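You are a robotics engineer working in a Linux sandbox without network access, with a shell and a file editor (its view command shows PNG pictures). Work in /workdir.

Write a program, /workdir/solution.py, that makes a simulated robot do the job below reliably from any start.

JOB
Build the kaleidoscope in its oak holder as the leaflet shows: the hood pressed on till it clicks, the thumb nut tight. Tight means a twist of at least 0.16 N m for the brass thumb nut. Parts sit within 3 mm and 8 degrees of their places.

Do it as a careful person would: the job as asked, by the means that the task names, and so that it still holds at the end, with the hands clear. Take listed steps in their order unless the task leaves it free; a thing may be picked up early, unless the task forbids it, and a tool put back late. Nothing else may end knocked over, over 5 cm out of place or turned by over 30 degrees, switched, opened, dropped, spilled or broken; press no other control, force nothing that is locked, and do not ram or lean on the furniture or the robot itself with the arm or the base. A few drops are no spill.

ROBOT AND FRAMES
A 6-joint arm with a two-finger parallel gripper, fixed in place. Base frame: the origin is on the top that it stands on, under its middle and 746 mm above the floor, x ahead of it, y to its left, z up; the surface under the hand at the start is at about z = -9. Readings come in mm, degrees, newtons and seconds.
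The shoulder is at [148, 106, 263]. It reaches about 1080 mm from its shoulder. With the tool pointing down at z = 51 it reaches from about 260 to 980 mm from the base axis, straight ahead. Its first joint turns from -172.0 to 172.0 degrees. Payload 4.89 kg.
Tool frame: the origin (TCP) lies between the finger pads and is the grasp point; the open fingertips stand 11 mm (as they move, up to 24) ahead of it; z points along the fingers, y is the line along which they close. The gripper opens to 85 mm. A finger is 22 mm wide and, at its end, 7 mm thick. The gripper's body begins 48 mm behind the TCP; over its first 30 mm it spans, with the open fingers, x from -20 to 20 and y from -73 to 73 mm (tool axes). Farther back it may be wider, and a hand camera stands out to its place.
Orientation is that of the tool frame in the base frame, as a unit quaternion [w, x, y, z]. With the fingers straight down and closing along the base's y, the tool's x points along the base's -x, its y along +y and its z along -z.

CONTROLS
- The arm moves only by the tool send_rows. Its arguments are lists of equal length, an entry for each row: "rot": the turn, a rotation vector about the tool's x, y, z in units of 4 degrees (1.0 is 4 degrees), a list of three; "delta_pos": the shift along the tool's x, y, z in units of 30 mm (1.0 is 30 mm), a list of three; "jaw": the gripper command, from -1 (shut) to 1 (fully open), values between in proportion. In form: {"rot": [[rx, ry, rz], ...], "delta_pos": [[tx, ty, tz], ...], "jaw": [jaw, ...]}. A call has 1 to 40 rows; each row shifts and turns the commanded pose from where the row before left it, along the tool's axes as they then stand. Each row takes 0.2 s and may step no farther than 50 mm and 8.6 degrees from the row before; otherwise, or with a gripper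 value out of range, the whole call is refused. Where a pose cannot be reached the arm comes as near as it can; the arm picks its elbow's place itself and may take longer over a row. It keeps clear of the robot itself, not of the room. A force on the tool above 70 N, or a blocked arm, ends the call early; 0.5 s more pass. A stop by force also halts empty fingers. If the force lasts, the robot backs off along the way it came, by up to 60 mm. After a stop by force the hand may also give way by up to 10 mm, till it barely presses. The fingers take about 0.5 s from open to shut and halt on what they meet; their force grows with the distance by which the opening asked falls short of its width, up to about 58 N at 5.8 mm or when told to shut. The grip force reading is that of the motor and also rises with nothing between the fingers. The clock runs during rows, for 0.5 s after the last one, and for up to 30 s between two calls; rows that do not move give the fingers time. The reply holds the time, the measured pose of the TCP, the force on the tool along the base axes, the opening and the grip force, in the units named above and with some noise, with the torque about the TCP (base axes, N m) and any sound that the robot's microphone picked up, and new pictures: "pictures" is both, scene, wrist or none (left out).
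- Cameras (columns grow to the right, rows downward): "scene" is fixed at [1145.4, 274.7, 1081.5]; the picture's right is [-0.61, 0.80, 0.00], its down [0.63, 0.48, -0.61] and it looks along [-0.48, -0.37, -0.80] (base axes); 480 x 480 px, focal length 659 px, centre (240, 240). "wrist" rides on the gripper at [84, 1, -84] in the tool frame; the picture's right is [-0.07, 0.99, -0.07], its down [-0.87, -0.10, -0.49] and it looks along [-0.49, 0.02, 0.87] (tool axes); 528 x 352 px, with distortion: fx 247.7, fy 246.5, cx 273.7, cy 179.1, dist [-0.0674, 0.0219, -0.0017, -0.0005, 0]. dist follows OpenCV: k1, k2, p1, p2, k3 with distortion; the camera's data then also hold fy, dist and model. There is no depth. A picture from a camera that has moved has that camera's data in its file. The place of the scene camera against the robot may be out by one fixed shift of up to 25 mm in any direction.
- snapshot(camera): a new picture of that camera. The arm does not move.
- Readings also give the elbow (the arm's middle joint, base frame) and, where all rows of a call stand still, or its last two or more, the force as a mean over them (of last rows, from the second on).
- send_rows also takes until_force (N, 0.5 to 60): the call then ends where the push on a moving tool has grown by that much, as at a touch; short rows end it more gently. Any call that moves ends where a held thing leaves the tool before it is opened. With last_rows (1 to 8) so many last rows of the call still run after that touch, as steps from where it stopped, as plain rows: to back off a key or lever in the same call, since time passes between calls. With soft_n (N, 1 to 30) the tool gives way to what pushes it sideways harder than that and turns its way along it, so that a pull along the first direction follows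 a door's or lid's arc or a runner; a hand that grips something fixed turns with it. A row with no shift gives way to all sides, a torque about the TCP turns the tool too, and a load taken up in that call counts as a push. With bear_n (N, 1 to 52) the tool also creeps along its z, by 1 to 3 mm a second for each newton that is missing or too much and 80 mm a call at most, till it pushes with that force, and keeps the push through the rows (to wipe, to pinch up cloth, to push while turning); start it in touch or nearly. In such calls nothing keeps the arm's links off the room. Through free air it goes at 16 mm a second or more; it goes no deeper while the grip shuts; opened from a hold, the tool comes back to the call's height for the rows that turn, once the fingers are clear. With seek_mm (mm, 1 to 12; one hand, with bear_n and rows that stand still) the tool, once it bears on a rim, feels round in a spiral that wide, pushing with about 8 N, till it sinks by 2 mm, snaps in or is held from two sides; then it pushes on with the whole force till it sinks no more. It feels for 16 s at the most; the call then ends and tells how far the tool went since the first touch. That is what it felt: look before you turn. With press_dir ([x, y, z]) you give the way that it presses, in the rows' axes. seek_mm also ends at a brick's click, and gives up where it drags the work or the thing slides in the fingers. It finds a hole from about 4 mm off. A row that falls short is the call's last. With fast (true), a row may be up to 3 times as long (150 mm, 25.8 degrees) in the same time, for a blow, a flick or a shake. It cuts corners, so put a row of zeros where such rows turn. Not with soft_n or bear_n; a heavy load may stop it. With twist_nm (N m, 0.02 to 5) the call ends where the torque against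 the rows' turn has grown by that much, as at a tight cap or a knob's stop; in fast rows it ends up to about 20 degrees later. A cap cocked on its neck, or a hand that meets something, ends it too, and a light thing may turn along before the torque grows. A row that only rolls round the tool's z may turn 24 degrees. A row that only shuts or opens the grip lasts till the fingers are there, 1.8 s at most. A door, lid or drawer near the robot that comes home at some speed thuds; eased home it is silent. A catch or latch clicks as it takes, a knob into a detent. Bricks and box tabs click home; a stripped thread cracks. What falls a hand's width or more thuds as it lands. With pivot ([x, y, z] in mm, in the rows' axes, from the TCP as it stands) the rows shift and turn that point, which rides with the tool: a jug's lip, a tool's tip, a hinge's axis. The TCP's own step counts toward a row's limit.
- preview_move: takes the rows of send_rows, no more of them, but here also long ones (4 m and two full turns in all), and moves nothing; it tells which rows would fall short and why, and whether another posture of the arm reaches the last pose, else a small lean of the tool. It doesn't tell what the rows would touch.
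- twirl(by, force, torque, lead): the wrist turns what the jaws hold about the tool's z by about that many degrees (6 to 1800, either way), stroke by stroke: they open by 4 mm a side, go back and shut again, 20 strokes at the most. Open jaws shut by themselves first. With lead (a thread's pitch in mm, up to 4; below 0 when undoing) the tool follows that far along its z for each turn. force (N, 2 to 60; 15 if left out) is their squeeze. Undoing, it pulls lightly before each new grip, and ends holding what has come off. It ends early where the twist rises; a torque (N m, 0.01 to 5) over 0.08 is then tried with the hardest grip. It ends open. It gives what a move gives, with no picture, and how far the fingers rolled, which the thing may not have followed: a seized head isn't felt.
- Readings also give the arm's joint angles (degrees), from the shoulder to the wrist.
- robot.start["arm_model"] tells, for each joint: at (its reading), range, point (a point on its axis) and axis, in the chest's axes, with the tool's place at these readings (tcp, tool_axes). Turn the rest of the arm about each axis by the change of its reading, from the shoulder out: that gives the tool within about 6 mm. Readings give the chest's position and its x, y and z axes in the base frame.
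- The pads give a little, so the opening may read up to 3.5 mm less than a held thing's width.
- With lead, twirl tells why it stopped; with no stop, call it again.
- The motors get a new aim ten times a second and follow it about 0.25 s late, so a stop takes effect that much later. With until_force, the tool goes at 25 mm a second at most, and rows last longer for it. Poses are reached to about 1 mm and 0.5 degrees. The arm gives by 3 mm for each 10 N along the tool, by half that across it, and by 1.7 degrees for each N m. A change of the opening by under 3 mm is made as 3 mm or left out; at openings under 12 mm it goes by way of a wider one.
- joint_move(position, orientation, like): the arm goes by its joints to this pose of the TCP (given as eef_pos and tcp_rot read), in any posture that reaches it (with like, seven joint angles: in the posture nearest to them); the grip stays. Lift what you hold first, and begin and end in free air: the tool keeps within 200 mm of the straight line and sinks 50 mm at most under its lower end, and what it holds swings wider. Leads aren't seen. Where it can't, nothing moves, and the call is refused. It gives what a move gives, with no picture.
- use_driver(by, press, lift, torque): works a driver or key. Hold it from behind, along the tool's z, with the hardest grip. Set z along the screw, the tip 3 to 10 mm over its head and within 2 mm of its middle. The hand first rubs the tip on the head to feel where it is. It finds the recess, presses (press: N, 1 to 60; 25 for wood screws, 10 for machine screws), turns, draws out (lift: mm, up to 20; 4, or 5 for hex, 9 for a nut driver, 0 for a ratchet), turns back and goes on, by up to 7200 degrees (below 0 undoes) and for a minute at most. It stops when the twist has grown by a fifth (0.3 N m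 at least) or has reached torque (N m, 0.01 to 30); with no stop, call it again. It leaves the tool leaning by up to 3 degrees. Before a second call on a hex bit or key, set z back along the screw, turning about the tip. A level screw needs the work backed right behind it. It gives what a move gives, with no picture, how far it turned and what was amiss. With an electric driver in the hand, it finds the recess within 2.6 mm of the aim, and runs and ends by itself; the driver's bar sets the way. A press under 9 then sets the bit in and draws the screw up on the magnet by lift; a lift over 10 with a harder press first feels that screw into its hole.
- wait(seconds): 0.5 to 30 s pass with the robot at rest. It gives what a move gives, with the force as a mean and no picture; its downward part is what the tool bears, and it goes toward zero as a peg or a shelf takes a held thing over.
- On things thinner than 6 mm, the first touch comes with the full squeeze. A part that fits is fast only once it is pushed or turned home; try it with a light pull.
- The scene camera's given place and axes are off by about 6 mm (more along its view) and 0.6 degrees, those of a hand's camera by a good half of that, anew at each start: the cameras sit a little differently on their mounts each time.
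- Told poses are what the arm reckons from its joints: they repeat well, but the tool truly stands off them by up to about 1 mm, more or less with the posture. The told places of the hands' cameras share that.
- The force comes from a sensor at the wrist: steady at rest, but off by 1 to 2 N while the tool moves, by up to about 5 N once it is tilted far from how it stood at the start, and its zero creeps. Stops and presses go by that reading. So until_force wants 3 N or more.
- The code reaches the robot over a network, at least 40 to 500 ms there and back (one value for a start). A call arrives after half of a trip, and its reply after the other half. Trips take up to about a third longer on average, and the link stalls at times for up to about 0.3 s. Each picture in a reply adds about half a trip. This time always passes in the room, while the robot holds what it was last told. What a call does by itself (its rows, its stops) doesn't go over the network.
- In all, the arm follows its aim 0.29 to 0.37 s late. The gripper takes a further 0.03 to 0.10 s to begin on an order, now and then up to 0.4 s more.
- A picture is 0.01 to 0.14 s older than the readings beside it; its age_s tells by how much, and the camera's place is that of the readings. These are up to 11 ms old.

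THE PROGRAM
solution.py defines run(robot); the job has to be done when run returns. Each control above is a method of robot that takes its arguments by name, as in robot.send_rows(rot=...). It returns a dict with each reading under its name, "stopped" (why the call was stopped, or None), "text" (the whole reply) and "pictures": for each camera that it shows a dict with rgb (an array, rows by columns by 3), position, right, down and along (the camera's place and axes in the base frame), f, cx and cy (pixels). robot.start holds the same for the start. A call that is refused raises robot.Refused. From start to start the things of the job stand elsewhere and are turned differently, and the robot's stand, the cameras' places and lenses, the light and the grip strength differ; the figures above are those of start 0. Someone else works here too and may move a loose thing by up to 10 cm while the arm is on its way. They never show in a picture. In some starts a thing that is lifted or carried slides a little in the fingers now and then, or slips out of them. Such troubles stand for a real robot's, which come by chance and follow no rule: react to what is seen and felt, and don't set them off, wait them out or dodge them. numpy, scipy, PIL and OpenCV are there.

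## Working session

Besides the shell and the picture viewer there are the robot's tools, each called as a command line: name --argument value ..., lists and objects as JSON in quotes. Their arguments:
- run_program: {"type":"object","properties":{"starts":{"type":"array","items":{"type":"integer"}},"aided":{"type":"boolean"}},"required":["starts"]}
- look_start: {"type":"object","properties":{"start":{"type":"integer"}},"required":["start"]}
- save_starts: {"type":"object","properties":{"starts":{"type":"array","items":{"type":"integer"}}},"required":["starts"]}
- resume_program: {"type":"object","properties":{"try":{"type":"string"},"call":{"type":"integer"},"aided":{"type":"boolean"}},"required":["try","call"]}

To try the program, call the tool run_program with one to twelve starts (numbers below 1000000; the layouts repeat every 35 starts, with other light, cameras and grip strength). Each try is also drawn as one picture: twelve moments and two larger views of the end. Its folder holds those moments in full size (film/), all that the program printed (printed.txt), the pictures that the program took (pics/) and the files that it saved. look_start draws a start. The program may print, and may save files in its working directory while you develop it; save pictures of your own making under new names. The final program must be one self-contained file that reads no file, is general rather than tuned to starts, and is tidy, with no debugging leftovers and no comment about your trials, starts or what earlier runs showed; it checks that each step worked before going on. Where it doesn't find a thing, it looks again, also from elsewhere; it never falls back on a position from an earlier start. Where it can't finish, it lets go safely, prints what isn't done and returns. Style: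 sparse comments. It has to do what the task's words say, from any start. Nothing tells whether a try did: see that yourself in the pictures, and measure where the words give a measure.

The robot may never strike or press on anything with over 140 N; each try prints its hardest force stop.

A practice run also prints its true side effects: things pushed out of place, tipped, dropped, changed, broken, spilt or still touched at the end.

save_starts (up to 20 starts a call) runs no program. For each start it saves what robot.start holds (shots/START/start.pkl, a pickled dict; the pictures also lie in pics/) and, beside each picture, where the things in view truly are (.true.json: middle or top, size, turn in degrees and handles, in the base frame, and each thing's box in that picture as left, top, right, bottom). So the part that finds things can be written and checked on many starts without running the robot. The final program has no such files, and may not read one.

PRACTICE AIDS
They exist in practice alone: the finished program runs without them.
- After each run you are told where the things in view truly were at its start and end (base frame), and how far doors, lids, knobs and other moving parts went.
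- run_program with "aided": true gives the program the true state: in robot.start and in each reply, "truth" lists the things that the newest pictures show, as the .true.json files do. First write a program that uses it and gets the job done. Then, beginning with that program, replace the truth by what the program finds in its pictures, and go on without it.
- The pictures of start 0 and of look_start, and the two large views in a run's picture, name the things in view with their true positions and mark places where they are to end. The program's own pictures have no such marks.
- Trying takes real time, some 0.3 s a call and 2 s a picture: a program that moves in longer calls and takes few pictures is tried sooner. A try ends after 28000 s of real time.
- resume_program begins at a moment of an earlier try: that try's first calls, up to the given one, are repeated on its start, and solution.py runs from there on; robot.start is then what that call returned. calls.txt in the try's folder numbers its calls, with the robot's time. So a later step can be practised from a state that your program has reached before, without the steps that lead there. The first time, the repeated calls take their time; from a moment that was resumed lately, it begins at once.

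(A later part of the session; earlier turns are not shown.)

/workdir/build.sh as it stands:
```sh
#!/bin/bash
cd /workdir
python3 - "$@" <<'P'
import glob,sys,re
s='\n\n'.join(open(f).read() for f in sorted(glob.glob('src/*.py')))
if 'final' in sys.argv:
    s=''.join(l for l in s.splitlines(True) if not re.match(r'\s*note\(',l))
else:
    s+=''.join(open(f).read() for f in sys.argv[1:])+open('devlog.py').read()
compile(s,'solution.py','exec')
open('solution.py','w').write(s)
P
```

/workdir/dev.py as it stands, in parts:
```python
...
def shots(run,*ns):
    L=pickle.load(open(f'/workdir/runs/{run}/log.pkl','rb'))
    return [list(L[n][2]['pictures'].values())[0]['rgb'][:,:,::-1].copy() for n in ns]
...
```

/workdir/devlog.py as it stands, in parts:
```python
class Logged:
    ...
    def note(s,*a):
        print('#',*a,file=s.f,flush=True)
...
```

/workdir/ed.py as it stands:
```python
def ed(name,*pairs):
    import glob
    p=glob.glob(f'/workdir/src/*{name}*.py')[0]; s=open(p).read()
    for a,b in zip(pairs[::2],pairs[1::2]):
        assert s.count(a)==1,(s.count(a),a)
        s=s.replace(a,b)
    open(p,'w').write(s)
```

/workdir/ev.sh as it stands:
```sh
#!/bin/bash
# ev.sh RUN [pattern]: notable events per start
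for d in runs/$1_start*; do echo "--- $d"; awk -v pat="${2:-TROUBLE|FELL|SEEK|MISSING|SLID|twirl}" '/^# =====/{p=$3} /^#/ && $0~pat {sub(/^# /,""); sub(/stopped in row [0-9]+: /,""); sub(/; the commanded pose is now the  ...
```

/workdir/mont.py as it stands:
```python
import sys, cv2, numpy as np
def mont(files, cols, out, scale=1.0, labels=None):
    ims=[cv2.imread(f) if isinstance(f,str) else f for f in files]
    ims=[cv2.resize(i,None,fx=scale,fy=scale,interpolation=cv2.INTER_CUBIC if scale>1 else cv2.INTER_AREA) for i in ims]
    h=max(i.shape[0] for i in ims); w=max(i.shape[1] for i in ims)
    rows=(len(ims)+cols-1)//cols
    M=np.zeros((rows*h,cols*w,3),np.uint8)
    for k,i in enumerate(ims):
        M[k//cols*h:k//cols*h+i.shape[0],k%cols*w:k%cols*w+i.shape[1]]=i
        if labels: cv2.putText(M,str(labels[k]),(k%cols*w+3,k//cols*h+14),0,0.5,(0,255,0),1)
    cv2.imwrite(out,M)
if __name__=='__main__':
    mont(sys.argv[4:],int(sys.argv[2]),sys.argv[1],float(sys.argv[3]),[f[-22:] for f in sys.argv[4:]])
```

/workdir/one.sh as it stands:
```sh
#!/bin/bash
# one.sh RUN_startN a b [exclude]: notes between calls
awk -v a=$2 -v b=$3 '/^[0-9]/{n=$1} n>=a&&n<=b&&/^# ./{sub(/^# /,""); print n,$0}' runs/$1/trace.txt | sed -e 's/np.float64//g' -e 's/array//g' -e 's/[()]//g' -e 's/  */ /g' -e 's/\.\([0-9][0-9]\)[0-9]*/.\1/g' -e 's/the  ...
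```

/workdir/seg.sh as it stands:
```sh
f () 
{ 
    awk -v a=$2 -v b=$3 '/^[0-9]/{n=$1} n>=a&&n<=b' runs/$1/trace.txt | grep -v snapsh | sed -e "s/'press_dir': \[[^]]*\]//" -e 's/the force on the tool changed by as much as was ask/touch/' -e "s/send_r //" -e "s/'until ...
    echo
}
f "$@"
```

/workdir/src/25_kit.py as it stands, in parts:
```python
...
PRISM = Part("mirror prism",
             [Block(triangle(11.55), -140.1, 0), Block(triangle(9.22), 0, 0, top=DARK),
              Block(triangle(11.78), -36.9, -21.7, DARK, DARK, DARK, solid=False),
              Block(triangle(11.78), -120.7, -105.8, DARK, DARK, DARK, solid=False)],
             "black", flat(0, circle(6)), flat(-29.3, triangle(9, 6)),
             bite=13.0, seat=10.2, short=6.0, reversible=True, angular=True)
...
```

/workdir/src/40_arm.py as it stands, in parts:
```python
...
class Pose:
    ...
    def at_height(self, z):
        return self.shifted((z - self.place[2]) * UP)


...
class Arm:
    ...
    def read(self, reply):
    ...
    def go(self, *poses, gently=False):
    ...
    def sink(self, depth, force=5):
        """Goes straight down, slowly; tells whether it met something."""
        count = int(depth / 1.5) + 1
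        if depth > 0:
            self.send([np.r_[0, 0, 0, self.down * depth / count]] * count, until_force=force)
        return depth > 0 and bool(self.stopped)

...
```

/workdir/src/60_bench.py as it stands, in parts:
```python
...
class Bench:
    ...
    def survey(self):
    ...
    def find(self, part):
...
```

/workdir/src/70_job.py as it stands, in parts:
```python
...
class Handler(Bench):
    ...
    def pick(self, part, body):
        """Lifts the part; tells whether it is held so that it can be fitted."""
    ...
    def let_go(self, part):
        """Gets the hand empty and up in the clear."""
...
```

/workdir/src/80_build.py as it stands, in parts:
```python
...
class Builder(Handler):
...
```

resume_program --try "028_start106" --call 79

```text
start 106: the program ran to its end; ended at 359 s after 110 calls; force stops 0; side effects: none; picture: runs/031_start106/film.png
truly, at the start (base frame, mm): mirror prism middle [764.0, -259.0, 75.0], turned 77.0 degrees; long brass sleeve middle [759.0, -308.0, 17.0], turned 55.0 degrees; blue glass wheel middle [583.0, -165.0, 9.0], turned -77.0 degrees; black spacer middle [764.0, -380.0, 5.0], turned 31.0 degrees; red glass wheel middle [522.0, -379.0, 9.0], turned 10.0 degrees; brass end hood middle [771.0, -136.0, 11.0], turned 92.0 degrees; brass thumb nut middle [909.0, -384.0, 8.0], turned 50.0 degrees; copper patina bottle middle [366.0, -262.0, 74.0], turned 147.0 degrees; kaleidoscope barrel middle [644.0, -324.0, 120.0], turned 174.0 degrees; orange glass petal middle [324.0, -178.0, 11.0], turned 157.0 degrees; purple glass petal middle [298.0, -340.0, 11.0], turned 152.0 degrees; pink glass lozenge middle [223.0, -275.0, 10.0], turned 162.0 degrees; teal glass lozenge middle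 [240.0, -155.0, 10.0], turned 176.0 degrees; pink glass lozenge middle [280.0, -447.0, 10.0], turned 119.0 degrees; yellow glass petal middle [198.0, -406.0, 11.0], turned 175.0 degrees; kaleidoscope leaflet middle [595.0, -614.0, 128.0], turned 174.0 degrees
truly, at the end (base frame, mm): mirror prism middle [648.0, -325.0, 90.0], turned -125.0 degrees; long brass sleeve middle [746.0, -333.0, 7.0], turned 171.0 degrees; blue glass wheel middle [583.0, -165.0, 9.0], turned -77.0 degrees; black spacer middle [764.0, -380.0, 5.0], turned 31.0 degrees; red glass wheel middle [522.0, -379.0, 9.0], turned 10.0 degrees; brass end hood middle [771.0, -136.0, 11.0], turned 92.0 degrees; brass thumb nut middle [909.0, -384.0, 8.0], turned 50.0 degrees; kaleidoscope barrel middle [644.0, -324.0, 120.0], turned 174.0 degrees; kaleidoscope leaflet middle [595.0, -614.0, 128.0], turned 174.0 degrees; copper patina bottle middle [366.0, -262.0, 74.0], turned 147.0 degrees; purple glass petal middle [298.0, -340.0, 11.0], turned 152.0 degrees; pink glass lozenge middle [280.0, -447.0, 10.0], turned 119.0 degrees; orange glass petal middle [324.0, -178.0, 11.0], turned 157.0 degrees
added mirror prism
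```

```bash
cd /workdir; ./one.sh 031_start106 0 110 | cut -c1-120; cat > exp9.py <<'P'

def run(robot):
    self=Builder(robot); self.arm.go(self.arm.pose.at_height(300)); self.survey()
    for k in range(5):
        note('=====',PRISM.name)
        try:
            body=self.find(PRISM)
            if not body.lying: break
            self.pick(PRISM,body)
        except Trouble as t: print(t); note('TROUBLE',t)
        self.let_go(PRISM)
    print('rounds',k,'lying',body.lying)
P
./build.sh exp9.py; for s in 105 108 110 126; do tail -1 runs/030_start$s/calls.txt | cut -c1-60; done
```

```text
1 ===== mirror prism
14 spot mirror prism [ 782.5 , -312.99, 20.32], 0.8, [-0.43, -0.9 , 0. ]
26 spot mirror prism [ 782.46, -312.85, 20.09], 0.8, [-0.43, -0.9 , 0. ]
26 pose 0.68 [ 792., -294., 36.], -115, 26, -90.0, 0.24
33 close 2 [ 0.58 -0.74 3.42] [-0.43 -0.9 0.06] 0 0.69
33 pose 1.12 [ 791., -293., 35.], -116, 26, -93.51, 0.05
42 in hand [ 0.62 0.3 -1.09] -0.6 0.64
44 weight lifted 2.37
46 weight lifted 1.97
47 in hand [-0.89 -0.52 0.92] 0.03 0.86
47 SLID [-0.89 -0.52 0.92]
47 pose 1.55 [ 520., -266., 99.], -80, -68, None, -0.59
50 in hand [-9.08 -1.21 5.73] -0.7 0.78
50 SLID [-8.21 -0.69 4.81]
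55 set down -11.71
58 ===== mirror prism
71 spot mirror prism [ 520.72, -256.66, 76.4 ], 0.86, [0., 0., 1.]
71 pose 0.99 [ 524., -252., 161.], -36, 0, None, 0.0
78 close 2 [-0.92 -0.55 -0.16] [0. 0. 1.] 0.22 0.96
78 pose 1.24 [ 523., -253., 161.], -36, 0, None, 0.0
84 last [ 0.02 -0.19 0. ] 0.94 [-0.06 -0.15 -0.01]
86 in hand [-0.37 0.19 0.85] 0.04 0.97
88 weight lifted 0.79
91 in hand [-0.17 -0.17 0.13] 0.21 0.96
98 sunk mirror prism 2.2 [ 0.08 -0.37]
108 in place mirror prism [-0.02 0.2 1.05] 0.94
108 ===== mirror prism
186 418.9 s send_rows
186 435.8 s send_rows
186 412.5 s send_rows
110 221.9 s snapshot
```

```bash
cd /workdir && cat > t13.py <<'P'
exec(open('dev.py').read())
L=pickle.load(open('runs/031_start106/log.pkl','rb'))
n=[i for i in range(40,56) if L[i][0]=='snapshot']; print(n)
ims=shots('031_start106',*n)
cv2.imwrite('tmp/a.png',np.hstack([i[:,90:450] for i in ims]))
P
python3 t13.py; ./seg.sh 031_start106 39 56 135 | grep -v '^#' | sed 's/T \[[^]]*\]//'
```

```text
[42, 47, 50]
39 3  220.7 [790.7, -293.3, 42.4] F [-1.0, 0.1, 0.5]  o 44.8 0.1  
40 11 {3} 223.6 [790.1, -293.9, 27.1] F [-0.6, 0.5, 1.2]  o 44.8 0.0  
41 3  225.0 [790.2, -293.9, 27.1] F [-0.4, 0.3, 0.9]  o 39.5 19.7  
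43 4 {7} 227.7 [790.6, -293.7, 58.9] F [-1.5, -0.2, -1.2]  o 39.5 19.8  
44 wait 0 {'seconds': 0.5} 228.8 [790.6, -293.7, 58.8] F [-1.3, -0.4, -1.1]  o 39.5 19.8  
45 4 {7} 231.1 [790.2, -293.6, 90.8] F [-1.0, 0.4, -0.8]  o 39.5 19.4  
46 wait 0 {'seconds': 0.5} 232.2 [790.2, -293.6, 90.7] F [-0.9, 0.5, -0.7]  o 39.5 19.5  
48 26  238.7 [519.1, -265.5, 271.8] F [2.4, 1.3, 0.3]  o 38.8 17.2  
49 11 {7} 245.5 [519.7, -265.2, 131.6] F [1.9, 1.2, 0.9]  o 38.8 17.4  
51 3 {7} 247.6 [519.6, -265.1, 116.9] F [2.1, 1.1, 0.8]  o 38.8 17.2  
52 2 {5} 248.6 [519.6, -265.3, 115.9] F [2.4, 1.5, 0.3]  o 38.8 17.2  
53 2 {5} 249.7 [519.4, -265.1, 114.7] F [2.4, 1.9, 0.9]  o 38.8 16.5  
54 2 {5} 250.7 [519.6, -265.2, 112.3] F [2.2, 1.5, 1.1]  o 38.8 16.9  
55 11 {3} 253.9 [519.5, -266.1, 97.0] F [2.1, 1.1, 1.7]  o 38.8 17.2 stopped in row 11: touch 
56 3  255.4 [519.5, -266.1, 96.9] F [2.3, 1.1, 1.2]  o 54.7 0.2  
```

View /workdir/tmp/a.png

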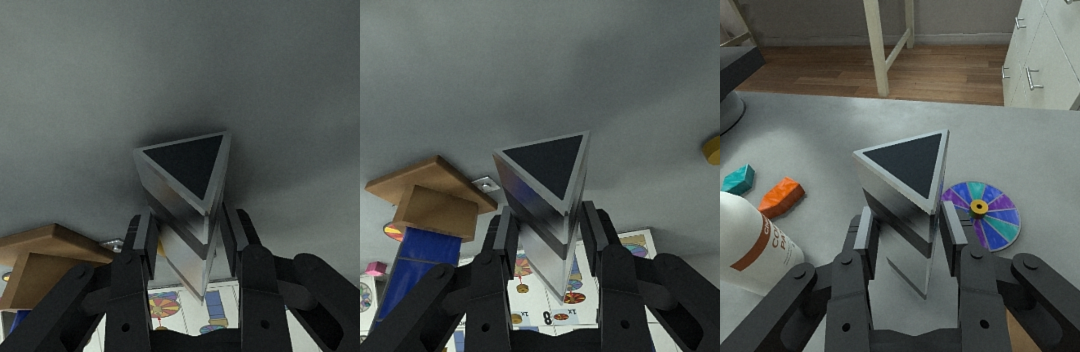

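```bash
cd /workdir && python3 - <<'P'
from ed import ed
ed('job','touched = arm.sink(16, force=3)','touched = arm.sink(28, force=3)')
P
./build.sh exp9.py
```

```text
(no output)
```

resume_program --try "030_start105" --call 186

```text
start 105: the program ran to its end; ended at 658 s after 110 calls; force stops 0; side effects: none; picture: runs/032_start105/film.png
truly, at the start (base frame, mm): mirror prism middle [631.0, -427.0, 60.0], turned -113.0 degrees; long brass sleeve middle [578.0, -185.0, 7.0], turned 113.0 degrees; blue glass wheel middle [351.0, -199.0, -1.0], turned -76.0 degrees; black spacer middle [707.0, -430.0, -4.0], turned -122.0 degrees; red glass wheel middle [417.0, -434.0, -1.0], turned 66.0 degrees; brass end hood middle [779.0, -156.0, 2.0], turned 125.0 degrees; brass thumb nut middle [623.0, -180.0, -2.0], turned -103.0 degrees; kaleidoscope barrel middle [506.0, -302.0, 103.0], turned 176.0 degrees; water cup middle [487.0, -106.0, 49.0], turned 158.0 degrees
truly, at the end (base frame, mm): mirror prism middle [714.0, -297.0, 60.0], turned 73.0 degrees; long brass sleeve middle [578.0, -185.0, 7.0], turned 113.0 degrees; blue glass wheel middle [351.0, -199.0, -1.0], turned -76.0 degrees; black spacer middle [707.0, -430.0, -4.0], turned -122.0 degrees; red glass wheel middle [417.0, -434.0, -1.0], turned 66.0 degrees; brass end hood middle [779.0, -156.0, 2.0], turned 125.0 degrees; brass thumb nut middle [623.0, -180.0, -2.0], turned -103.0 degrees; kaleidoscope barrel middle [506.0, -302.0, 103.0], turned 176.0 degrees; copper patina bottle middle [712.0, -11.0, 66.0], turned -175.0 degrees
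While letting go of the mirror prism: the arm fell short.
rounds 1 lying False
```

resume_program --try "030_start126" --call 110

```text
start 126: the program ran to its end; ended at 498 s after 113 calls; force stops 0; side effects: none; picture: runs/033_start126/film.png
truly, at the start (base frame, mm): mirror prism middle [236.0, -844.0, 59.0], turned 105.0 degrees; long brass sleeve middle [328.0, -901.0, 13.0], turned -32.0 degrees; blue glass wheel middle [209.0, -510.0, 7.0], turned -135.0 degrees; black spacer middle [467.0, -804.0, 3.0], turned 60.0 degrees; red glass wheel middle [364.0, -598.0, 7.0], turned -77.0 degrees; brass end hood middle [134.0, -686.0, 9.0], turned -119.0 degrees; brass thumb nut middle [204.0, -776.0, 6.0], turned -56.0 degrees; kaleidoscope leaflet middle [-8.0, -826.0, 118.0], turned 130.0 degrees; pink glass lozenge middle [-71.0, -559.0, 9.0], turned 79.0 degrees; rose window leaflet middle [-360.0, -464.0, 118.0], turned 132.0 degrees; yellow glass petal middle [-138.0, -457.0, 9.0], turned 147.0 degrees
truly, at the end (base frame, mm): mirror prism middle [423.0, -695.0, 59.0], turned -4.0 degrees; long brass sleeve middle [328.0, -901.0, 13.0], turned -32.0 degrees; blue glass wheel middle [209.0, -510.0, 7.0], turned -135.0 degrees; black spacer middle [467.0, -804.0, 3.0], turned 60.0 degrees; red glass wheel middle [364.0, -598.0, 7.0], turned -77.0 degrees; brass end hood middle [134.0, -686.0, 9.0], turned -119.0 degrees; brass thumb nut middle [204.0, -776.0, 6.0], turned -56.0 degrees; kaleidoscope barrel middle [229.0, -678.0, 95.0], turned 132.0 degrees
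While letting go of the mirror prism: stopped in row 16: the force on the tool changed by as much as was asked; the commanded pose now lies on the row's line, as far along as the tool got.
rounds 1 lying False
```

resume_program --try "030_start110" --call 186

```text
start 110: the program ran to its end; ended at 636 s after 108 calls; force stops 0; side effects: none; picture: runs/034_start110/film.png
truly, at the start (base frame, mm): mirror prism middle [478.0, -436.0, 63.0], turned 109.0 degrees; long brass sleeve middle [666.0, -329.0, 9.0], turned -146.0 degrees; blue glass wheel middle [375.0, -233.0, 1.0], turned 115.0 degrees; black spacer middle [483.0, -400.0, -2.0], turned 81.0 degrees; red glass wheel middle [330.0, -370.0, 1.0], turned 78.0 degrees; brass end hood middle [634.0, -243.0, 4.0], turned 30.0 degrees; brass thumb nut middle [708.0, -433.0, 0.0], turned 118.0 degrees; kaleidoscope barrel middle [535.0, -303.0, 106.0], turned 176.0 degrees; orange glass petal middle [229.0, -202.0, 4.0], turned -158.0 degrees; purple glass petal middle [265.0, -264.0, 4.0], turned 144.0 degrees; teal glass lozenge middle [181.0, -143.0, 3.0], turned 163.0 degrees
truly, at the end (base frame, mm): mirror prism middle [541.0, -154.0, 63.0], turned -10.0 degrees; long brass sleeve middle [666.0, -329.0, 9.0], turned -146.0 degrees; blue glass wheel middle [375.0, -233.0, 1.0], turned 115.0 degrees; black spacer middle [483.0, -400.0, -2.0], turned 81.0 degrees; red glass wheel middle [330.0, -370.0, 1.0], turned 78.0 degrees; brass end hood middle [634.0, -243.0, 4.0], turned 30.0 degrees; brass thumb nut middle [708.0, -433.0, 0.0], turned 118.0 degrees; kaleidoscope barrel middle [535.0, -303.0, 106.0], turned 176.0 degrees; grinder coolant bottle middle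 [828.0, -299.0, 66.0], turned 5.0 degrees
rounds 1 lying False
```

```bash
cd /workdir; for r in 032_start105 033_start126; do ./one.sh $r 60 112 'spot|weight' | cut -c1-110; n=$(awk '/TROUBLE/{print n} /^[0-9]/{n=$1}' runs/$r/trace.txt); python3 - <<P
import pickle
L=pickle.load(open('runs/$r/log.pkl','rb'))
for i in range($n-4,$n+3):
    n,kw,r=L[i]
    if n=='send_rows': print(i,len(kw['jaw']),kw.get('until_force'),r['eef_pos'],r['ft_force'],r['wrist_torque'],r['joint angles'],(r['stopped'] or '')[:40])
P
done
```

```text
61 pose 0.82 [ 627., -339., 18.], 96, 14, -90.0, 0.04
68 close 2 [-0.73 1.4 0.22] [ 0.11 -0.99 0. ] 0.29 0.89
68 pose 1.07 [ 626., -338., 18.], 96, 14, -90.0, 0.04
77 in hand [-1.43 -0.68 1.16] 0.52 0.69
82 in hand [-0.21 0.37 0.53] 0.01 0.72
82 pose 1.78 [ 728., -293., 54.], 40, -76, None, -1.07
85 in hand [-0.23 0.08 -0.2 ] 0.36 0.75
90 set down 3.41
94 TROUBLE in let_go the arm fell short [ 741.6 -279. 69.9]
95 ===== mirror prism
90 19 3 [728.7, -292.7, 57.8] [0.4, -3.1, 0.5] [0.12, 0.03, -0.3] [-18.5, 86.4, 0.0, 15.8, 37.8, 145.5, -21.9] stopped in row 3: the force on the tool 
91 3 None [728.6, -292.7, 57.7] [0.3, -3.3, 0.3] [0.18, 0.04, -0.33] [-18.5, 86.4, 0.0, 15.8, 37.8, 145.5, -21.9] 
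92 4 7 [740.5, -281.8, 67.2] [-0.3, -3.1, 0.0] [0.16, 0.04, -0.27] [-17.4, 91.8, 0.0, 3.0, 30.2, 145.2, -21.0] 
93 3 7 [740.7, -281.0, 68.4] [0.2, -2.9, -0.2] [0.14, 0.07, -0.3] [-17.4, 90.8, 0.0, 4.7, 31.4, 144.9, -21.5] 
94 3 7 [741.6, -279.0, 69.9] [0.1, -3.0, -0.1] [0.13, 0.06, -0.3] [-17.3, 90.3, 0.0, 5.5, 31.9, 144.8, -21.7] 
95 14 7 [727.3, -252.2, 245.4] [0.2, -2.9, -0.2] [0.12, 0.08, -0.29] [-15.8, 73.2, 0.0, 15.2, 23.5, 143.5, -20.6] 
96 3 None [727.3, -252.2, 245.2] [-0.3, -2.9, -0.2] [0.13, 0.06, -0.25] [-15.8, 73.8, 0.0, 14.0, 22.6, 143.5, -20.7] 
61 pose 0.6 [ 240., -813., 24.], 75, 0, -89.99, 0.24
68 close 2 [-0.3 0.58 2.3 ] [-0.26 -0.97 0. ] 0.28 0.72
68 pose 0.85 [ 240., -812., 27.], 75, 0, -89.99, 0.24
77 in hand [-1.12 0.39 3.11] -0.8 0.77
82 in hand [ 0.53 -0.33 -0.47] 0.44 0.73
82 pose 0.61 [ 411., -703., 84.], -160, -90, None, -0.65
84 TROUBLE in let_go stopped in row 16: touch [ 214.3 -538.2 226.5]
87 in hand [ 2.68 0.64 -3.66] 0.25 0.49
87 pose 0.09 [ 411., -703., 84.], -160, -90, None, -0.63
90 in hand [ 1.69 0.55 -2.29] 0.09 0.4
95 set down 1.24
98 ===== mirror prism
80 4 7 [240.2, -811.8, 85.7] [0.5, -0.1, -0.5] [0.01, 0.1, -0.03] [-86.7, 58.4, 0.0, 55.2, 113.6, 90.1, -161.9] 
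83 40 7 [213.8, -538.2, 226.9] [1.2, 0.2, 1.0] [-0.16, 0.02, 0.11] [-78.9, 39.9, 0.0, 69.5, 65.5, 111.0, -20.7] 
84 29 7 [214.3, -538.2, 226.5] [-0.6, -6.8, 4.4] [-0.3, 0.84, 0.82] [-108.6, 45.0, 0.0, 81.6, 37.9, 40.4, 0.8] stopped in row 16: the force on the tool
85 4 7 [214.4, -538.0, 259.1] [-0.8, -6.4, 3.8] [-0.26, 0.73, 0.75] [-108.6, 42.5, 0.0, 80.6, 34.3, 40.5, 0.8] 
```

```bash
cd /workdir && ./build.sh
```

```text
(no output)
```

run_program --starts '[150,151,152,154,155,156,157,158,162,164,165,168]'

```text
start 150: the program ran to its end; ended at 1160 s after 587 calls; force stops 0; side effects: none; picture: runs/035_start150/film.png
truly, at the start (base frame, mm): mirror prism middle [801.0, -421.0, 58.0], turned 78.0 degrees; long brass sleeve middle [746.0, -261.0, 12.0], turned 172.0 degrees; blue glass wheel middle [534.0, -129.0, 5.0], turned -93.0 degrees; black spacer middle [650.0, -178.0, 2.0], turned -138.0 degrees; red glass wheel middle [417.0, -267.0, 5.0], turned 20.0 degrees; brass end hood middle [761.0, -159.0, 7.0], turned -112.0 degrees; brass thumb nut middle [797.0, -334.0, 4.0], turned -159.0 degrees; rose window leaflet middle [21.0, -508.0, 120.0], turned 177.0 degrees; yellow glass petal middle [228.0, -385.0, 8.0], turned -148.0 degrees; pink glass lozenge middle [296.0, -391.0, 8.0], turned 142.0 degrees; pink glass lozenge middle [201.0, -306.0, 8.0], turned 174.0 degrees; purple glass petal middle [274.0, -301.0, 8.0], turned -176.0 degrees
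truly, at the end (base frame, mm): blue glass wheel middle [575.0, -304.0, 141.0], turned -156.0 degrees; red glass wheel middle [575.0, -304.0, 163.0], turned -13.0 degrees; brass end hood middle [577.0, -269.0, 123.0], turned 177.0 degrees; brass thumb nut middle [575.0, -304.0, 177.0], turned -169.0 degrees; kaleidoscope barrel middle [576.0, -278.0, 94.0], turned 176.0 degrees; kaleidoscope leaflet middle [526.0, -522.0, 120.0], turned 172.0 degrees; pink glass lozenge middle [296.0, -391.0, 8.0], turned 142.0 degrees; orange glass petal middle [336.0, -207.0, 8.0], turned -168.0 degrees; purple glass petal middle [274.0, -301.0, 8.0], turned -176.0 degrees
With the mirror prism: stopped in row 3: the held thing left the tool; the commanded pose is now the measured one.
With the hood: the hood has slid too far.
With the thumb nut: stopped in row 10: the held thing left the tool; the commanded pose is now the measured one.
The kaleidoscope is built.

start 151: the program ran to its end; ended at 1386 s after 627 calls; force stops 0; side effects: none; picture: runs/035_start151/film.png
truly, at the start (base frame, mm): mirror prism middle [445.0, -268.0, 59.0], turned -167.0 degrees; long brass sleeve middle [751.0, -302.0, 7.0], turned -157.0 degrees; blue glass wheel middle [446.0, -179.0, 0.0], turned 168.0 degrees; black spacer middle [596.0, -388.0, -4.0], turned -168.0 degrees; red glass wheel middle [359.0, -361.0, 0.0], turned -143.0 degrees; brass end hood middle [791.0, -100.0, 2.0], turned -144.0 degrees; brass thumb nut middle [557.0, -206.0, -1.0], turned -168.0 degrees; copper patina bottle middle [651.0, -69.0, 57.0], turned -87.0 degrees; grinder coolant bottle middle [710.0, -193.0, 57.0], turned -137.0 degrees; kaleidoscope barrel middle [584.0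, -280.0, 101.0], turned 178.0 degrees
truly, at the end (base frame, mm): blue glass wheel middle [583.0, -305.0, 155.0], turned 65.0 degrees; red glass wheel middle [583.0, -305.0, 180.0], turned -175.0 degrees; brass end hood middle [584.0, -272.0, 134.0], turned 177.0 degrees; brass thumb nut middle [583.0, -305.0, 196.0], turned -29.0 degrees; kaleidoscope barrel middle [584.0, -280.0, 101.0], turned 177.0 degrees; kaleidoscope leaflet middle [541.0, -545.0, 110.0], turned 175.0 degrees; grinder coolant bottle middle [710.0, -193.0, 57.0], turned -137.0 degrees; copper patina bottle middle [651.0, -69.0, 57.0], turned -87.0 degrees; purple glass petal middle [295.0, -282.0, 0.0], turned 172.0 degrees; pink glass lozenge middle [269.0, -417.0, 1.0], turned 151.0 degrees
With the blue wheel: stopped in row 4: the held thing left the tool; the commanded pose is now the measured one.
With the thumb nut: stopped in row 4: the held thing left the tool; the commanded pose is now the measured one.
The kaleidoscope is built.

start 152: the program ran to its end; ended at 1124 s after 524 calls; force stops 0; side effects: none; picture: runs/035_start152/film.png
truly, at the start (base frame, mm): mirror prism middle [575.0, -346.0, 65.0], turned 3.0 degrees; long brass sleeve middle [578.0, -398.0, 11.0], turned 116.0 degrees; blue glass wheel middle [338.0, -321.0, 3.0], turned -87.0 degrees; black spacer middle [449.0, -200.0, 0.0], turned -49.0 degrees; red glass wheel middle [460.0, -83.0, 3.0], turned -8.0 degrees; brass end hood middle [835.0, -208.0, 6.0], turned 171.0 degrees; brass thumb nut middle [513.0, -403.0, 2.0], turned -52.0 degrees; kaleidoscope leaflet middle [522.0, -539.0, 119.0], turned 178.0 degrees; kaleidoscope barrel middle [533.0, -262.0, 108.0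], turned 178.0 degrees; pink glass lozenge middle [234.0, -375.0, 5.0], turned 178.0 degrees; purple glass petal middle [260.0, -271.0, 4.0], turned 164.0 degrees; grinder coolant bottle middle [801.0, -358.0, 63.0], turned 119.0 degrees; copper patina bottle middle [667.0, -116.0, 63.0], turned 17.0 degrees
truly, at the end (base frame, mm): blue glass wheel middle [532.0, -291.0, 164.0], turned -103.0 degrees; red glass wheel middle [532.0, -292.0, 189.0], turned -70.0 degrees; brass end hood middle [539.0, -265.0, 142.0], turned 58.0 degrees; brass thumb nut middle [532.0, -292.0, 206.0], turned -139.0 degrees; kaleidoscope barrel middle [533.0, -263.0, 108.0], turned 179.0 degrees; kaleidoscope leaflet middle [522.0, -539.0, 119.0], turned 178.0 degrees; copper patina bottle middle [667.0, -116.0, 63.0], turned 17.0 degrees; purple glass petal middle [260.0, -271.0, 4.0], turned 164.0 degrees; grinder coolant bottle middle [801.0, -358.0, 63.0], turned 119.0 degrees; pink glass lozenge middle [234.0, -375.0, 5.0], turned 178.0 degrees; orange glass petal middle [279.0, -182.0, 4.0], turned -151.0 degrees
With the hood: the hood is not there.
The kaleidoscope is built.

start 154: the program ran to its end; ended at 1257 s after 610 calls; force stops 0; side effects: none; picture: runs/035_start154/film.png
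truly, at the start (base frame, mm): mirror prism middle [876.0, -190.0, 66.0], turned -29.0 degrees; long brass sleeve middle [704.0, -185.0, 8.0], turned 128.0 degrees; blue glass wheel middle [369.0, -307.0, 0.0], turned -127.0 degrees; black spacer middle [688.0, -253.0, -4.0], turned -101.0 degrees; red glass wheel middle [556.0, -21.0, 0.0], turned -141.0 degrees; brass end hood middle [752.0, -294.0, 3.0], turned 78.0 degrees; brass thumb nut middle [775.0, -209.0, -1.0], turned -173.0 degrees; kaleidoscope barrel middle [571.0, -240.0, 112.0], turned -173.0 degrees; grinder coolant bottle middle [402.0, -134.0, 65.0], turned 93.0 degrees; water cup middle [322.0, -6.0, 49.0], turned 30.0 degrees
truly, at the end (base frame, mm): blue glass wheel middle [574.0, -269.0, 173.0], turned -152.0 degrees; red glass wheel middle [574.0, -269.0, 200.0], turned 150.0 degrees; brass end hood middle [577.0, -241.0, 149.0], turned 67.0 degrees; brass thumb nut middle [574.0, -269.0, 218.0], turned 72.0 degrees; kaleidoscope barrel middle [570.0, -240.0, 112.0], turned -173.0 degrees; kaleidoscope leaflet middle [588.0, -572.0, 124.0], turned -173.0 degrees; grinder coolant bottle middle [402.0, -134.0, 65.0], turned 93.0 degrees; purple glass petal middle [272.0, -306.0, 2.0], turned -159.0 degrees
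The kaleidoscope is built.

start 155: the program ran to its end; ended at 1139 s after 488 calls; force stops 0; side effects: none; picture: runs/035_start155/film.png
truly, at the start (base frame, mm): mirror prism middle [386.0, -767.0, 63.0], turned -17.0 degrees; long brass sleeve middle [267.0, -792.0, 9.0], turned -85.0 degrees; blue glass wheel middle [229.0, -433.0, 2.0], turned 61.0 degrees; black spacer middle [488.0, -486.0, -2.0], turned -52.0 degrees; red glass wheel middle [80.0, -603.0, 2.0], turned -42.0 degrees; brass end hood middle [450.0, -611.0, 4.0], turned -77.0 degrees; brass thumb nut middle [516.0, -700.0, 1.0], turned -77.0 degrees; kaleidoscope barrel middle [300.0, -654.0, 105.0], turned 141.0 degrees
truly, at the end (base frame, mm): blue glass wheel middle [281.0, -676.0, 160.0], turned 25.0 degrees; red glass wheel middle [281.0, -676.0, 185.0], turned -65.0 degrees; brass end hood middle [294.0, -651.0, 139.0], turned -99.0 degrees; brass thumb nut middle [281.0, -677.0, 202.0], turned 162.0 degrees; kaleidoscope barrel middle [300.0, -654.0, 105.0], turned 141.0 degrees; kaleidoscope leaflet middle [65.0, -884.0, 122.0], turned 141.0 degrees; pink glass lozenge middle [-2.0, -559.0, 4.0], turned -172.0 degrees; purple glass petal middle [30.0, -476.0, 5.0], turned 99.0 degrees
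The kaleidoscope is built.

start 156: the program ran to its end; ended at 1186 s after 566 calls; force stops 0; side effects: none; picture: runs/035_start156/film.png
truly, at the start (base frame, mm): mirror prism middle [698.0, -388.0, 59.0], turned -97.0 degrees; long brass sleeve middle [583.0, -253.0, 9.0], turned -28.0 degrees; blue glass wheel middle [470.0, -189.0, 2.0], turned 70.0 degrees; black spacer middle [721.0, -271.0, -1.0], turned -93.0 degrees; red glass wheel middle [404.0, -397.0, 2.0], turned -26.0 degrees; brass end hood middle [825.0, -377.0, 5.0], turned -37.0 degrees; brass thumb nut middle [489.0, -410.0, 1.0], turned 141.0 degrees
truly, at the end (base frame, mm): blue glass wheel middle [570.0, -369.0, 150.0], turned 19.0 degrees; red glass wheel middle [570.0, -369.0, 174.0], turned -51.0 degrees; brass end hood middle [567.0, -342.0, 130.0], turned -65.0 degrees; brass thumb nut middle [570.0, -368.0, 189.0], turned -30.0 degrees; kaleidoscope barrel middle [573.0, -342.0, 98.0], turned 175.0 degrees; kaleidoscope leaflet middle [541.0, -640.0, 113.0], turned 174.0 degrees; purple glass petal middle [312.0, -348.0, 4.0], turned -143.0 degrees; yellow glass petal middle [251.0, -389.0, 4.0], turned 123.0 degrees; pink glass lozenge middle [242.0, -456.0, 5.0], turned -148.0 degrees; orange glass petal middle [297.0, -243.0, 4.0], turned -175.0 degrees
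With the red wheel: the red wheel is not there.
The kaleidoscope is built.

start 157: the program ran to its end; ended at 1435 s after 810 calls; force stops 0; side effects: none; picture: runs/035_start157/film.png
truly, at the start (base frame, mm): mirror prism middle [875.0, -276.0, 56.0], turned -14.0 degrees; long brass sleeve middle [842.0, -153.0, 8.0], turned -134.0 degrees; blue glass wheel middle [498.0, -253.0, 1.0], turned -72.0 degrees; black spacer middle [777.0, -222.0, -2.0], turned 114.0 degrees; red glass wheel middle [525.0, -393.0, 1.0], turned 153.0 degrees; brass end hood middle [787.0, -307.0, 4.0], turned -141.0 degrees; brass thumb nut middle [707.0, -240.0, 1.0], turned 12.0 degrees; kaleidoscope barrel middle [672.0, -308.0, 94.0], turned 177.0 degrees; orange glass petal middle [380.0, -173.0, 4.0], turned 174.0 degrees; purple glass petal middle [394.0, -263.0, 4.0], turned -146.0 degrees
truly, at the end (base frame, mm): blue glass wheel middle [671.0, -340.0, 143.0], turned -119.0 degrees; red glass wheel middle [671.0, -341.0, 166.0], turned 120.0 degrees; brass end hood middle [672.0, -304.0, 126.0], turned 177.0 degrees; brass thumb nut middle [670.0, -342.0, 181.0], turned -175.0 degrees; kaleidoscope barrel middle [672.0, -312.0, 95.0], turned 177.0 degrees; kaleidoscope leaflet middle [765.0, -574.0, 116.0], turned -180.0 degrees; purple glass petal middle [394.0, -263.0, 4.0], turned -146.0 degrees; pink glass lozenge middle [342.0, -438.0, 4.0], turned -155.0 degrees
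With the thumb nut: the thumb nut is not there.
With the thumb nut: the thumb nut does not go on.
The kaleidoscope is built.

start 158: the program ran to its end; ended at 1032 s after 504 calls; force stops 0; side effects: none; picture: runs/035_start158/film.png
truly, at the start (base frame, mm): mirror prism middle [645.0, -367.0, 63.0], turned -17.0 degrees; long brass sleeve middle [562.0, -365.0, 13.0], turned -89.0 degrees; blue glass wheel middle [508.0, -86.0, 6.0], turned 97.0 degrees; black spacer middle [683.0, -334.0, 2.0], turned 12.0 degrees; red glass wheel middle [408.0, -309.0, 6.0], turned -10.0 degrees; brass end hood middle [654.0, -137.0, 8.0], turned -74.0 degrees; brass thumb nut middle [835.0, -332.0, 5.0], turned -141.0 degrees; pink glass lozenge middle [301.0, -358.0, 8.0], turned -155.0 degrees; yellow glass petal middle [237.0, -390.0, 8.0], turned 155.0 degrees; rose window leaflet middle [98.0, -561.0, 135.0], turned -176.0 degrees; pink glass lozenge middle [255.0, -308.0, 8.0], turned -180.0 degrees; kaleidoscope leaflet middle [641.0, -522.0, 135.0], turned -176.0 degrees; purple glass petal middle [336.0, -264.0, 8.0], turned 152.0 degrees; kaleidoscope barrel middle [610.0, -233.0, 102.0], turned -176.0 degrees
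truly, at the end (base frame, mm): blue glass wheel middle [612.0, -259.0, 154.0], turned 41.0 degrees; red glass wheel middle [612.0, -260.0, 178.0], turned -35.0 degrees; brass end hood middle [604.0, -235.0, 134.0], turned -56.0 degrees; brass thumb nut middle [612.0, -259.0, 193.0], turned 179.0 degrees; kaleidoscope barrel middle [610.0, -233.0, 102.0], turned -176.0 degrees; kaleidoscope leaflet middle [641.0, -522.0, 135.0], turned -176.0 degrees; purple glass petal middle [336.0, -264.0, 8.0], turned 152.0 degrees; pink glass lozenge middle [301.0, -358.0, 8.0], turned -155.0 degrees
With the hood: the hood is not there.
The kaleidoscope is built.

start 162: the program ran to its end; ended at 2540 s after 1042 calls; force stops 0; side effects: none; picture: runs/035_start162/film.png
truly, at the start (base frame, mm): mirror prism middle [270.0, -552.0, 67.0], turned -68.0 degrees; long brass sleeve middle [517.0, -654.0, 9.0], turned 165.0 degrees; blue glass wheel middle [185.0, -442.0, 1.0], turned -148.0 degrees; black spacer middle [235.0, -754.0, -3.0], turned -19.0 degrees; red glass wheel middle [356.0, -601.0, 1.0], turned -35.0 degrees; brass end hood middle [384.0, -848.0, 3.0], turned -25.0 degrees; brass thumb nut middle [322.0, -813.0, 0.0], turned -179.0 degrees; kaleidoscope barrel middle [249.0, -678.0, 112.0], turned 135.0 degrees; water cup middle [84.0, -580.0, 49.0], turned -108.0 degrees; orange glass petal middle [104.0, -381.0, 2.0], turned 142.0 degrees; purple glass petal middle [43.0, -499.0, 2.0], turned 161.0 degrees; teal glass lozenge middle [45.0, -350.0, 2.0], turned 130.0 degrees
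truly, at the end (base frame, mm): blue glass wheel middle [229.0, -699.0, 172.0], turned 137.0 degrees; black spacer middle [235.0, -754.0, -3.0], turned -19.0 degrees; red glass wheel middle [356.0, -601.0, 1.0], turned -35.0 degrees; brass end hood middle [253.0, -684.0, 149.0], turned 15.0 degrees; brass thumb nut middle [322.0, -813.0, 0.0], turned -179.0 degrees; water cup middle [84.0, -580.0, 49.0], turned -108.0 degrees; purple glass petal middle [43.0, -499.0, 2.0], turned 161.0 degrees; pink glass lozenge middle [-61.0, -411.0, 2.0], turned 155.0 degrees; teal glass lozenge middle [45.0, -350.0, 2.0], turned 130.0 degrees; orange glass petal middle [104.0, -381.0, 2.0], turned 142.0 degrees; pink glass lozenge middle [-64.0, -564.0, 2.0], turned 124.0 degrees; yellow glass petal middle [-133.0, -486.0, 2.0], turned 159.0 degrees; kaleidoscope barrel middle [249.0, -678.0, 112.0], turned 135.0 degrees; kaleidoscope leaflet middle [17.0, -821.0, 125.0], turned 140.0 degrees; rose frame middle [-198.0, -266.0, 3.0], turned 126.0 degrees
With the mirror prism: stopped in row 3: the held thing left the tool; the commanded pose is now the measured one.
With the spacer: there is no room for the hand.
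With the spacer: there is no room for the hand.
With the spacer: there is no room for the hand.
With the spacer: there is no room for the hand.
With the spacer: there is no room for the hand.
With the spacer: there is no room for the hand.
With the spacer: there is no room for the hand.
With the spacer: there is no room for the hand.
With the spacer: there is no room for the hand.
With the spacer: there is no room for the hand.
With the spacer: there is no room for the hand.
With the spacer: there is no room for the hand.
With the spacer: there is no room for the hand.
With the spacer: there is no room for the hand.
With the spacer: there is no room for the hand.
With the spacer: there is no room for the hand.
With the spacer: there is no room for the hand.
With the spacer: there is no room for the hand.
With the spacer: there is no room for the hand.
With the spacer: there is no room for the hand.
Stopped: the spacer could not be fitted. Not done: spacer, red wheel, thumb nut

start 164: the program ran to its end; ended at 1530 s after 750 calls; force stops 0; side effects: none; picture: runs/035_start164/film.png
truly, at the start (base frame, mm): mirror prism middle [923.0, -345.0, 69.0], turned -38.0 degrees; long brass sleeve middle [812.0, -176.0, 13.0], turned -35.0 degrees; blue glass wheel middle [396.0, -166.0, 5.0], turned -177.0 degrees; black spacer middle [730.0, -382.0, 1.0], turned -136.0 degrees; red glass wheel middle [496.0, -417.0, 5.0], turned -82.0 degrees; brass end hood middle [823.0, -365.0, 8.0], turned -8.0 degrees; brass thumb nut middle [755.0, -248.0, 4.0], turned 63.0 degrees; kaleidoscope barrel middle [545.0, -304.0, 112.0], turned 180.0 degrees
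truly, at the end (base frame, mm): blue glass wheel middle [544.0, -338.0, 169.0], turned 137.0 degrees; red glass wheel middle [544.0, -339.0, 196.0], turned -115.0 degrees; brass end hood middle [538.0, -310.0, 148.0], turned -61.0 degrees; brass thumb nut middle [544.0, -339.0, 212.0], turned -134.0 degrees; kaleidoscope barrel middle [545.0, -307.0, 113.0], turned 180.0 degrees; kaleidoscope leaflet middle [505.0, -612.0, 132.0], turned 180.0 degrees
While letting go of the hood: stopped in row 5: the held thing left the tool; the commanded pose is now the measured one.
With the hood: there is no room for the hand.
With the hood: there is no room for the hand.
The kaleidoscope is built.

start 165: the program ran to its end; ended at 1214 s after 565 calls; force stops 0; side effects: none; picture: runs/035_start165/film.png
truly, at the start (base frame, mm): mirror prism middle [795.0, -461.0, 67.0], turned 97.0 degrees; long brass sleeve middle [708.0, -329.0, 14.0], turned 23.0 degrees; blue glass wheel middle [495.0, -399.0, 7.0], turned -89.0 degrees; black spacer middle [446.0, -261.0, 3.0], turned -146.0 degrees; red glass wheel middle [376.0, -381.0, 7.0], turned 83.0 degrees; brass end hood middle [547.0, -98.0, 9.0], turned 117.0 degrees; brass thumb nut middle [524.0, -224.0, 6.0], turned -64.0 degrees; kaleidoscope barrel middle [537.0, -303.0, 109.0], turned -177.0 degrees; grinder coolant bottle middle [352.0, -117.0, 73.0], turned -54.0 degrees; purple glass petal middle [253.0, -352.0, 10.0], turned -167.0 degrees; orange glass petal middle [230.0, -186.0, 10.0], turned 153.0 degrees; pink glass lozenge middle [231.0, -466.0, 9.0], turned 141.0 degrees; pink glass lozenge middle [148.0, -330.0, 9.0], turned -179.0 degrees
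truly, at the end (base frame, mm): blue glass wheel middle [539.0, -337.0, 163.0], turned -117.0 degrees; red glass wheel middle [539.0, -339.0, 188.0], turned 61.0 degrees; brass end hood middle [544.0, -309.0, 143.0], turned 63.0 degrees; brass thumb nut middle [539.0, -339.0, 204.0], turned -152.0 degrees; kaleidoscope barrel middle [537.0, -306.0, 109.0], turned -177.0 degrees; kaleidoscope leaflet middle [594.0, -625.0, 137.0], turned -176.0 degrees; grinder coolant bottle middle [352.0, -117.0, 73.0], turned -54.0 degrees; purple glass petal middle [253.0, -352.0, 10.0], turned -167.0 degrees; pink glass lozenge middle [231.0, -466.0, 9.0], turned 141.0 degrees
With the blue wheel: the blue wheel is not there.
The kaleidoscope is built.

start 168: the program ran to its end; ended at 980 s after 474 calls; force stops 0; side effects: none; picture: runs/035_start168/film.png
truly, at the start (base frame, mm): mirror prism middle [281.0, -664.0, 68.0], turned 13.0 degrees; long brass sleeve middle [404.0, -438.0, 14.0], turned 45.0 degrees; blue glass wheel middle [395.0, -534.0, 6.0], turned -115.0 degrees; black spacer middle [181.0, -362.0, 2.0], turned -165.0 degrees; red glass wheel middle [159.0, -514.0, 6.0], turned 53.0 degrees; brass end hood middle [290.0, -312.0, 8.0], turned 66.0 degrees; brass thumb nut middle [339.0, -185.0, 5.0], turned 169.0 degrees; kaleidoscope barrel middle [281.0, -482.0, 112.0], turned -85.0 degrees; kaleidoscope leaflet middle [589.0, -424.0, 143.0], turned -87.0 degrees
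truly, at the end (base frame, mm): blue glass wheel middle [317.0, -479.0, 167.0], turned -35.0 degrees; red glass wheel middle [318.0, -479.0, 193.0], turned 147.0 degrees; brass end hood middle [287.0, -475.0, 147.0], turned 155.0 degrees; brass thumb nut middle [319.0, -479.0, 210.0], turned -144.0 degrees; kaleidoscope barrel middle [285.0, -482.0, 112.0], turned -85.0 degrees; kaleidoscope leaflet middle [589.0, -424.0, 143.0], turned -87.0 degrees; purple glass petal middle [315.0, -790.0, 9.0], turned -81.0 degrees
The kaleidoscope is built.
```

```bash
cd /workdir; ./ev.sh 035 'TROUBLE|SLID|pressed' | grep -v "spacer TROUBLE there is no room" | cut -c1-110; ./ev.sh 035 'PECK' | awk '/^---/{s=$2} /PECK/{c[s" "$2]++} END{for(k in c)print k,c[k]}'; ./ev.sh 035 'no room' | grep -m1 spacer
```

```text
--- runs/035_start150
76 mirror TROUBLE the held thing left the tool [ 791.6 -422.4  155.5]
111 mirror SLID [-0.93 -0.32  2.52]
160 hood SLID [-8.39 -0.24  6.61]
160 hood TROUBLE the hood has slid too far [ 571.1 -276.8  168.4]
234 hood pressed snap 26 -0.12336163560610203
484 thumb TROUBLE the held thing left the tool [ 727.7 -344.6  237.4]
--- runs/035_start151
80 mirror SLID [-0.38  0.03  3.55]
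153 hood pressed snap 12 -0.6932748574929519
244 blue TROUBLE the held thing left the tool [ 445.8 -178.8   52.6]
524 thumb TROUBLE the held thing left the tool [ 499.5 -119.9  138.9]
--- runs/035_start152
117 hood TROUBLE the hood is not there [ 832.5 -207.7   55.3]
163 hood SLID [-0.51 -0.13  2.79]
187 hood pressed snap 26 -0.008287933376664114
--- runs/035_start154
156 hood pressed snap 52 -1.915370438316586
248 sleeve SLID [ 0.63 -0.35 -0.86]
--- runs/035_start155
155 hood pressed snap 40 -0.6134626619391383
201 sleeve SLID [ 0.61 -0.01  1.26]
424 thumb SLID [ 0.8   0.31 -0.93]
--- runs/035_start156
168 hood pressed snap 52 -0.9821512892725082
355 red TROUBLE the red wheel is not there [ 404.3 -397.2   54.7]
--- runs/035_start157
153 hood pressed snap 26 -0.7340731507547957
438 thumb TROUBLE the thumb nut is not there [ 782.4 -160.2   56.3]
606 thumb TROUBLE the thumb nut does not go on [ 670.2 -340.8  221.1]
735 thumb SLID [-0.16  0.44  0.82]
--- runs/035_start158
117 hood TROUBLE the hood is not there [ 659.1 -128.4   59.1]
186 hood pressed snap 12 0.05815503273740319
--- runs/035_start162
76 mirror TROUBLE the held thing left the tool [ 268.1 -549.3  177.4]
230 hood pressed snap 40 -1.225974098553678
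--- runs/035_start164
172 hood TROUBLE in let_go the held thing left the tool [ 822.  -364.6  203.3]
203 hood TROUBLE there is no room for the hand [ 891.1 -399.1   54.6]
221 hood TROUBLE there is no room for the hand [ 890.9 -399.8   55.9]
268 hood SLID [ 2.08 -0.04  2.55]
379 hood pressed snap 40 -5.5367464096982815
425 sleeve SLID [ 0.57  0.08 -0.81]
478 blue SLID [0.77 0.38 0.22]
686 thumb SLID [ 0.86  0.14 -0.23]
--- runs/035_start165
153 hood pressed snap 12 -0.8975574220573037
235 blue TROUBLE the blue wheel is not there [ 494.7 -398.1   61.1]
--- runs/035_start168
153 hood pressed snap 12 -0.6786610613648634
runs/035_start152 spacer 2
runs/035_start155 red 2
runs/035_start152 blue 1
runs/035_start156 mirror 2
runs/035_start157 thumb 25
403 spacer TROUBLE there is no room for the hand [ -33.1 -566.9  293.1]
```

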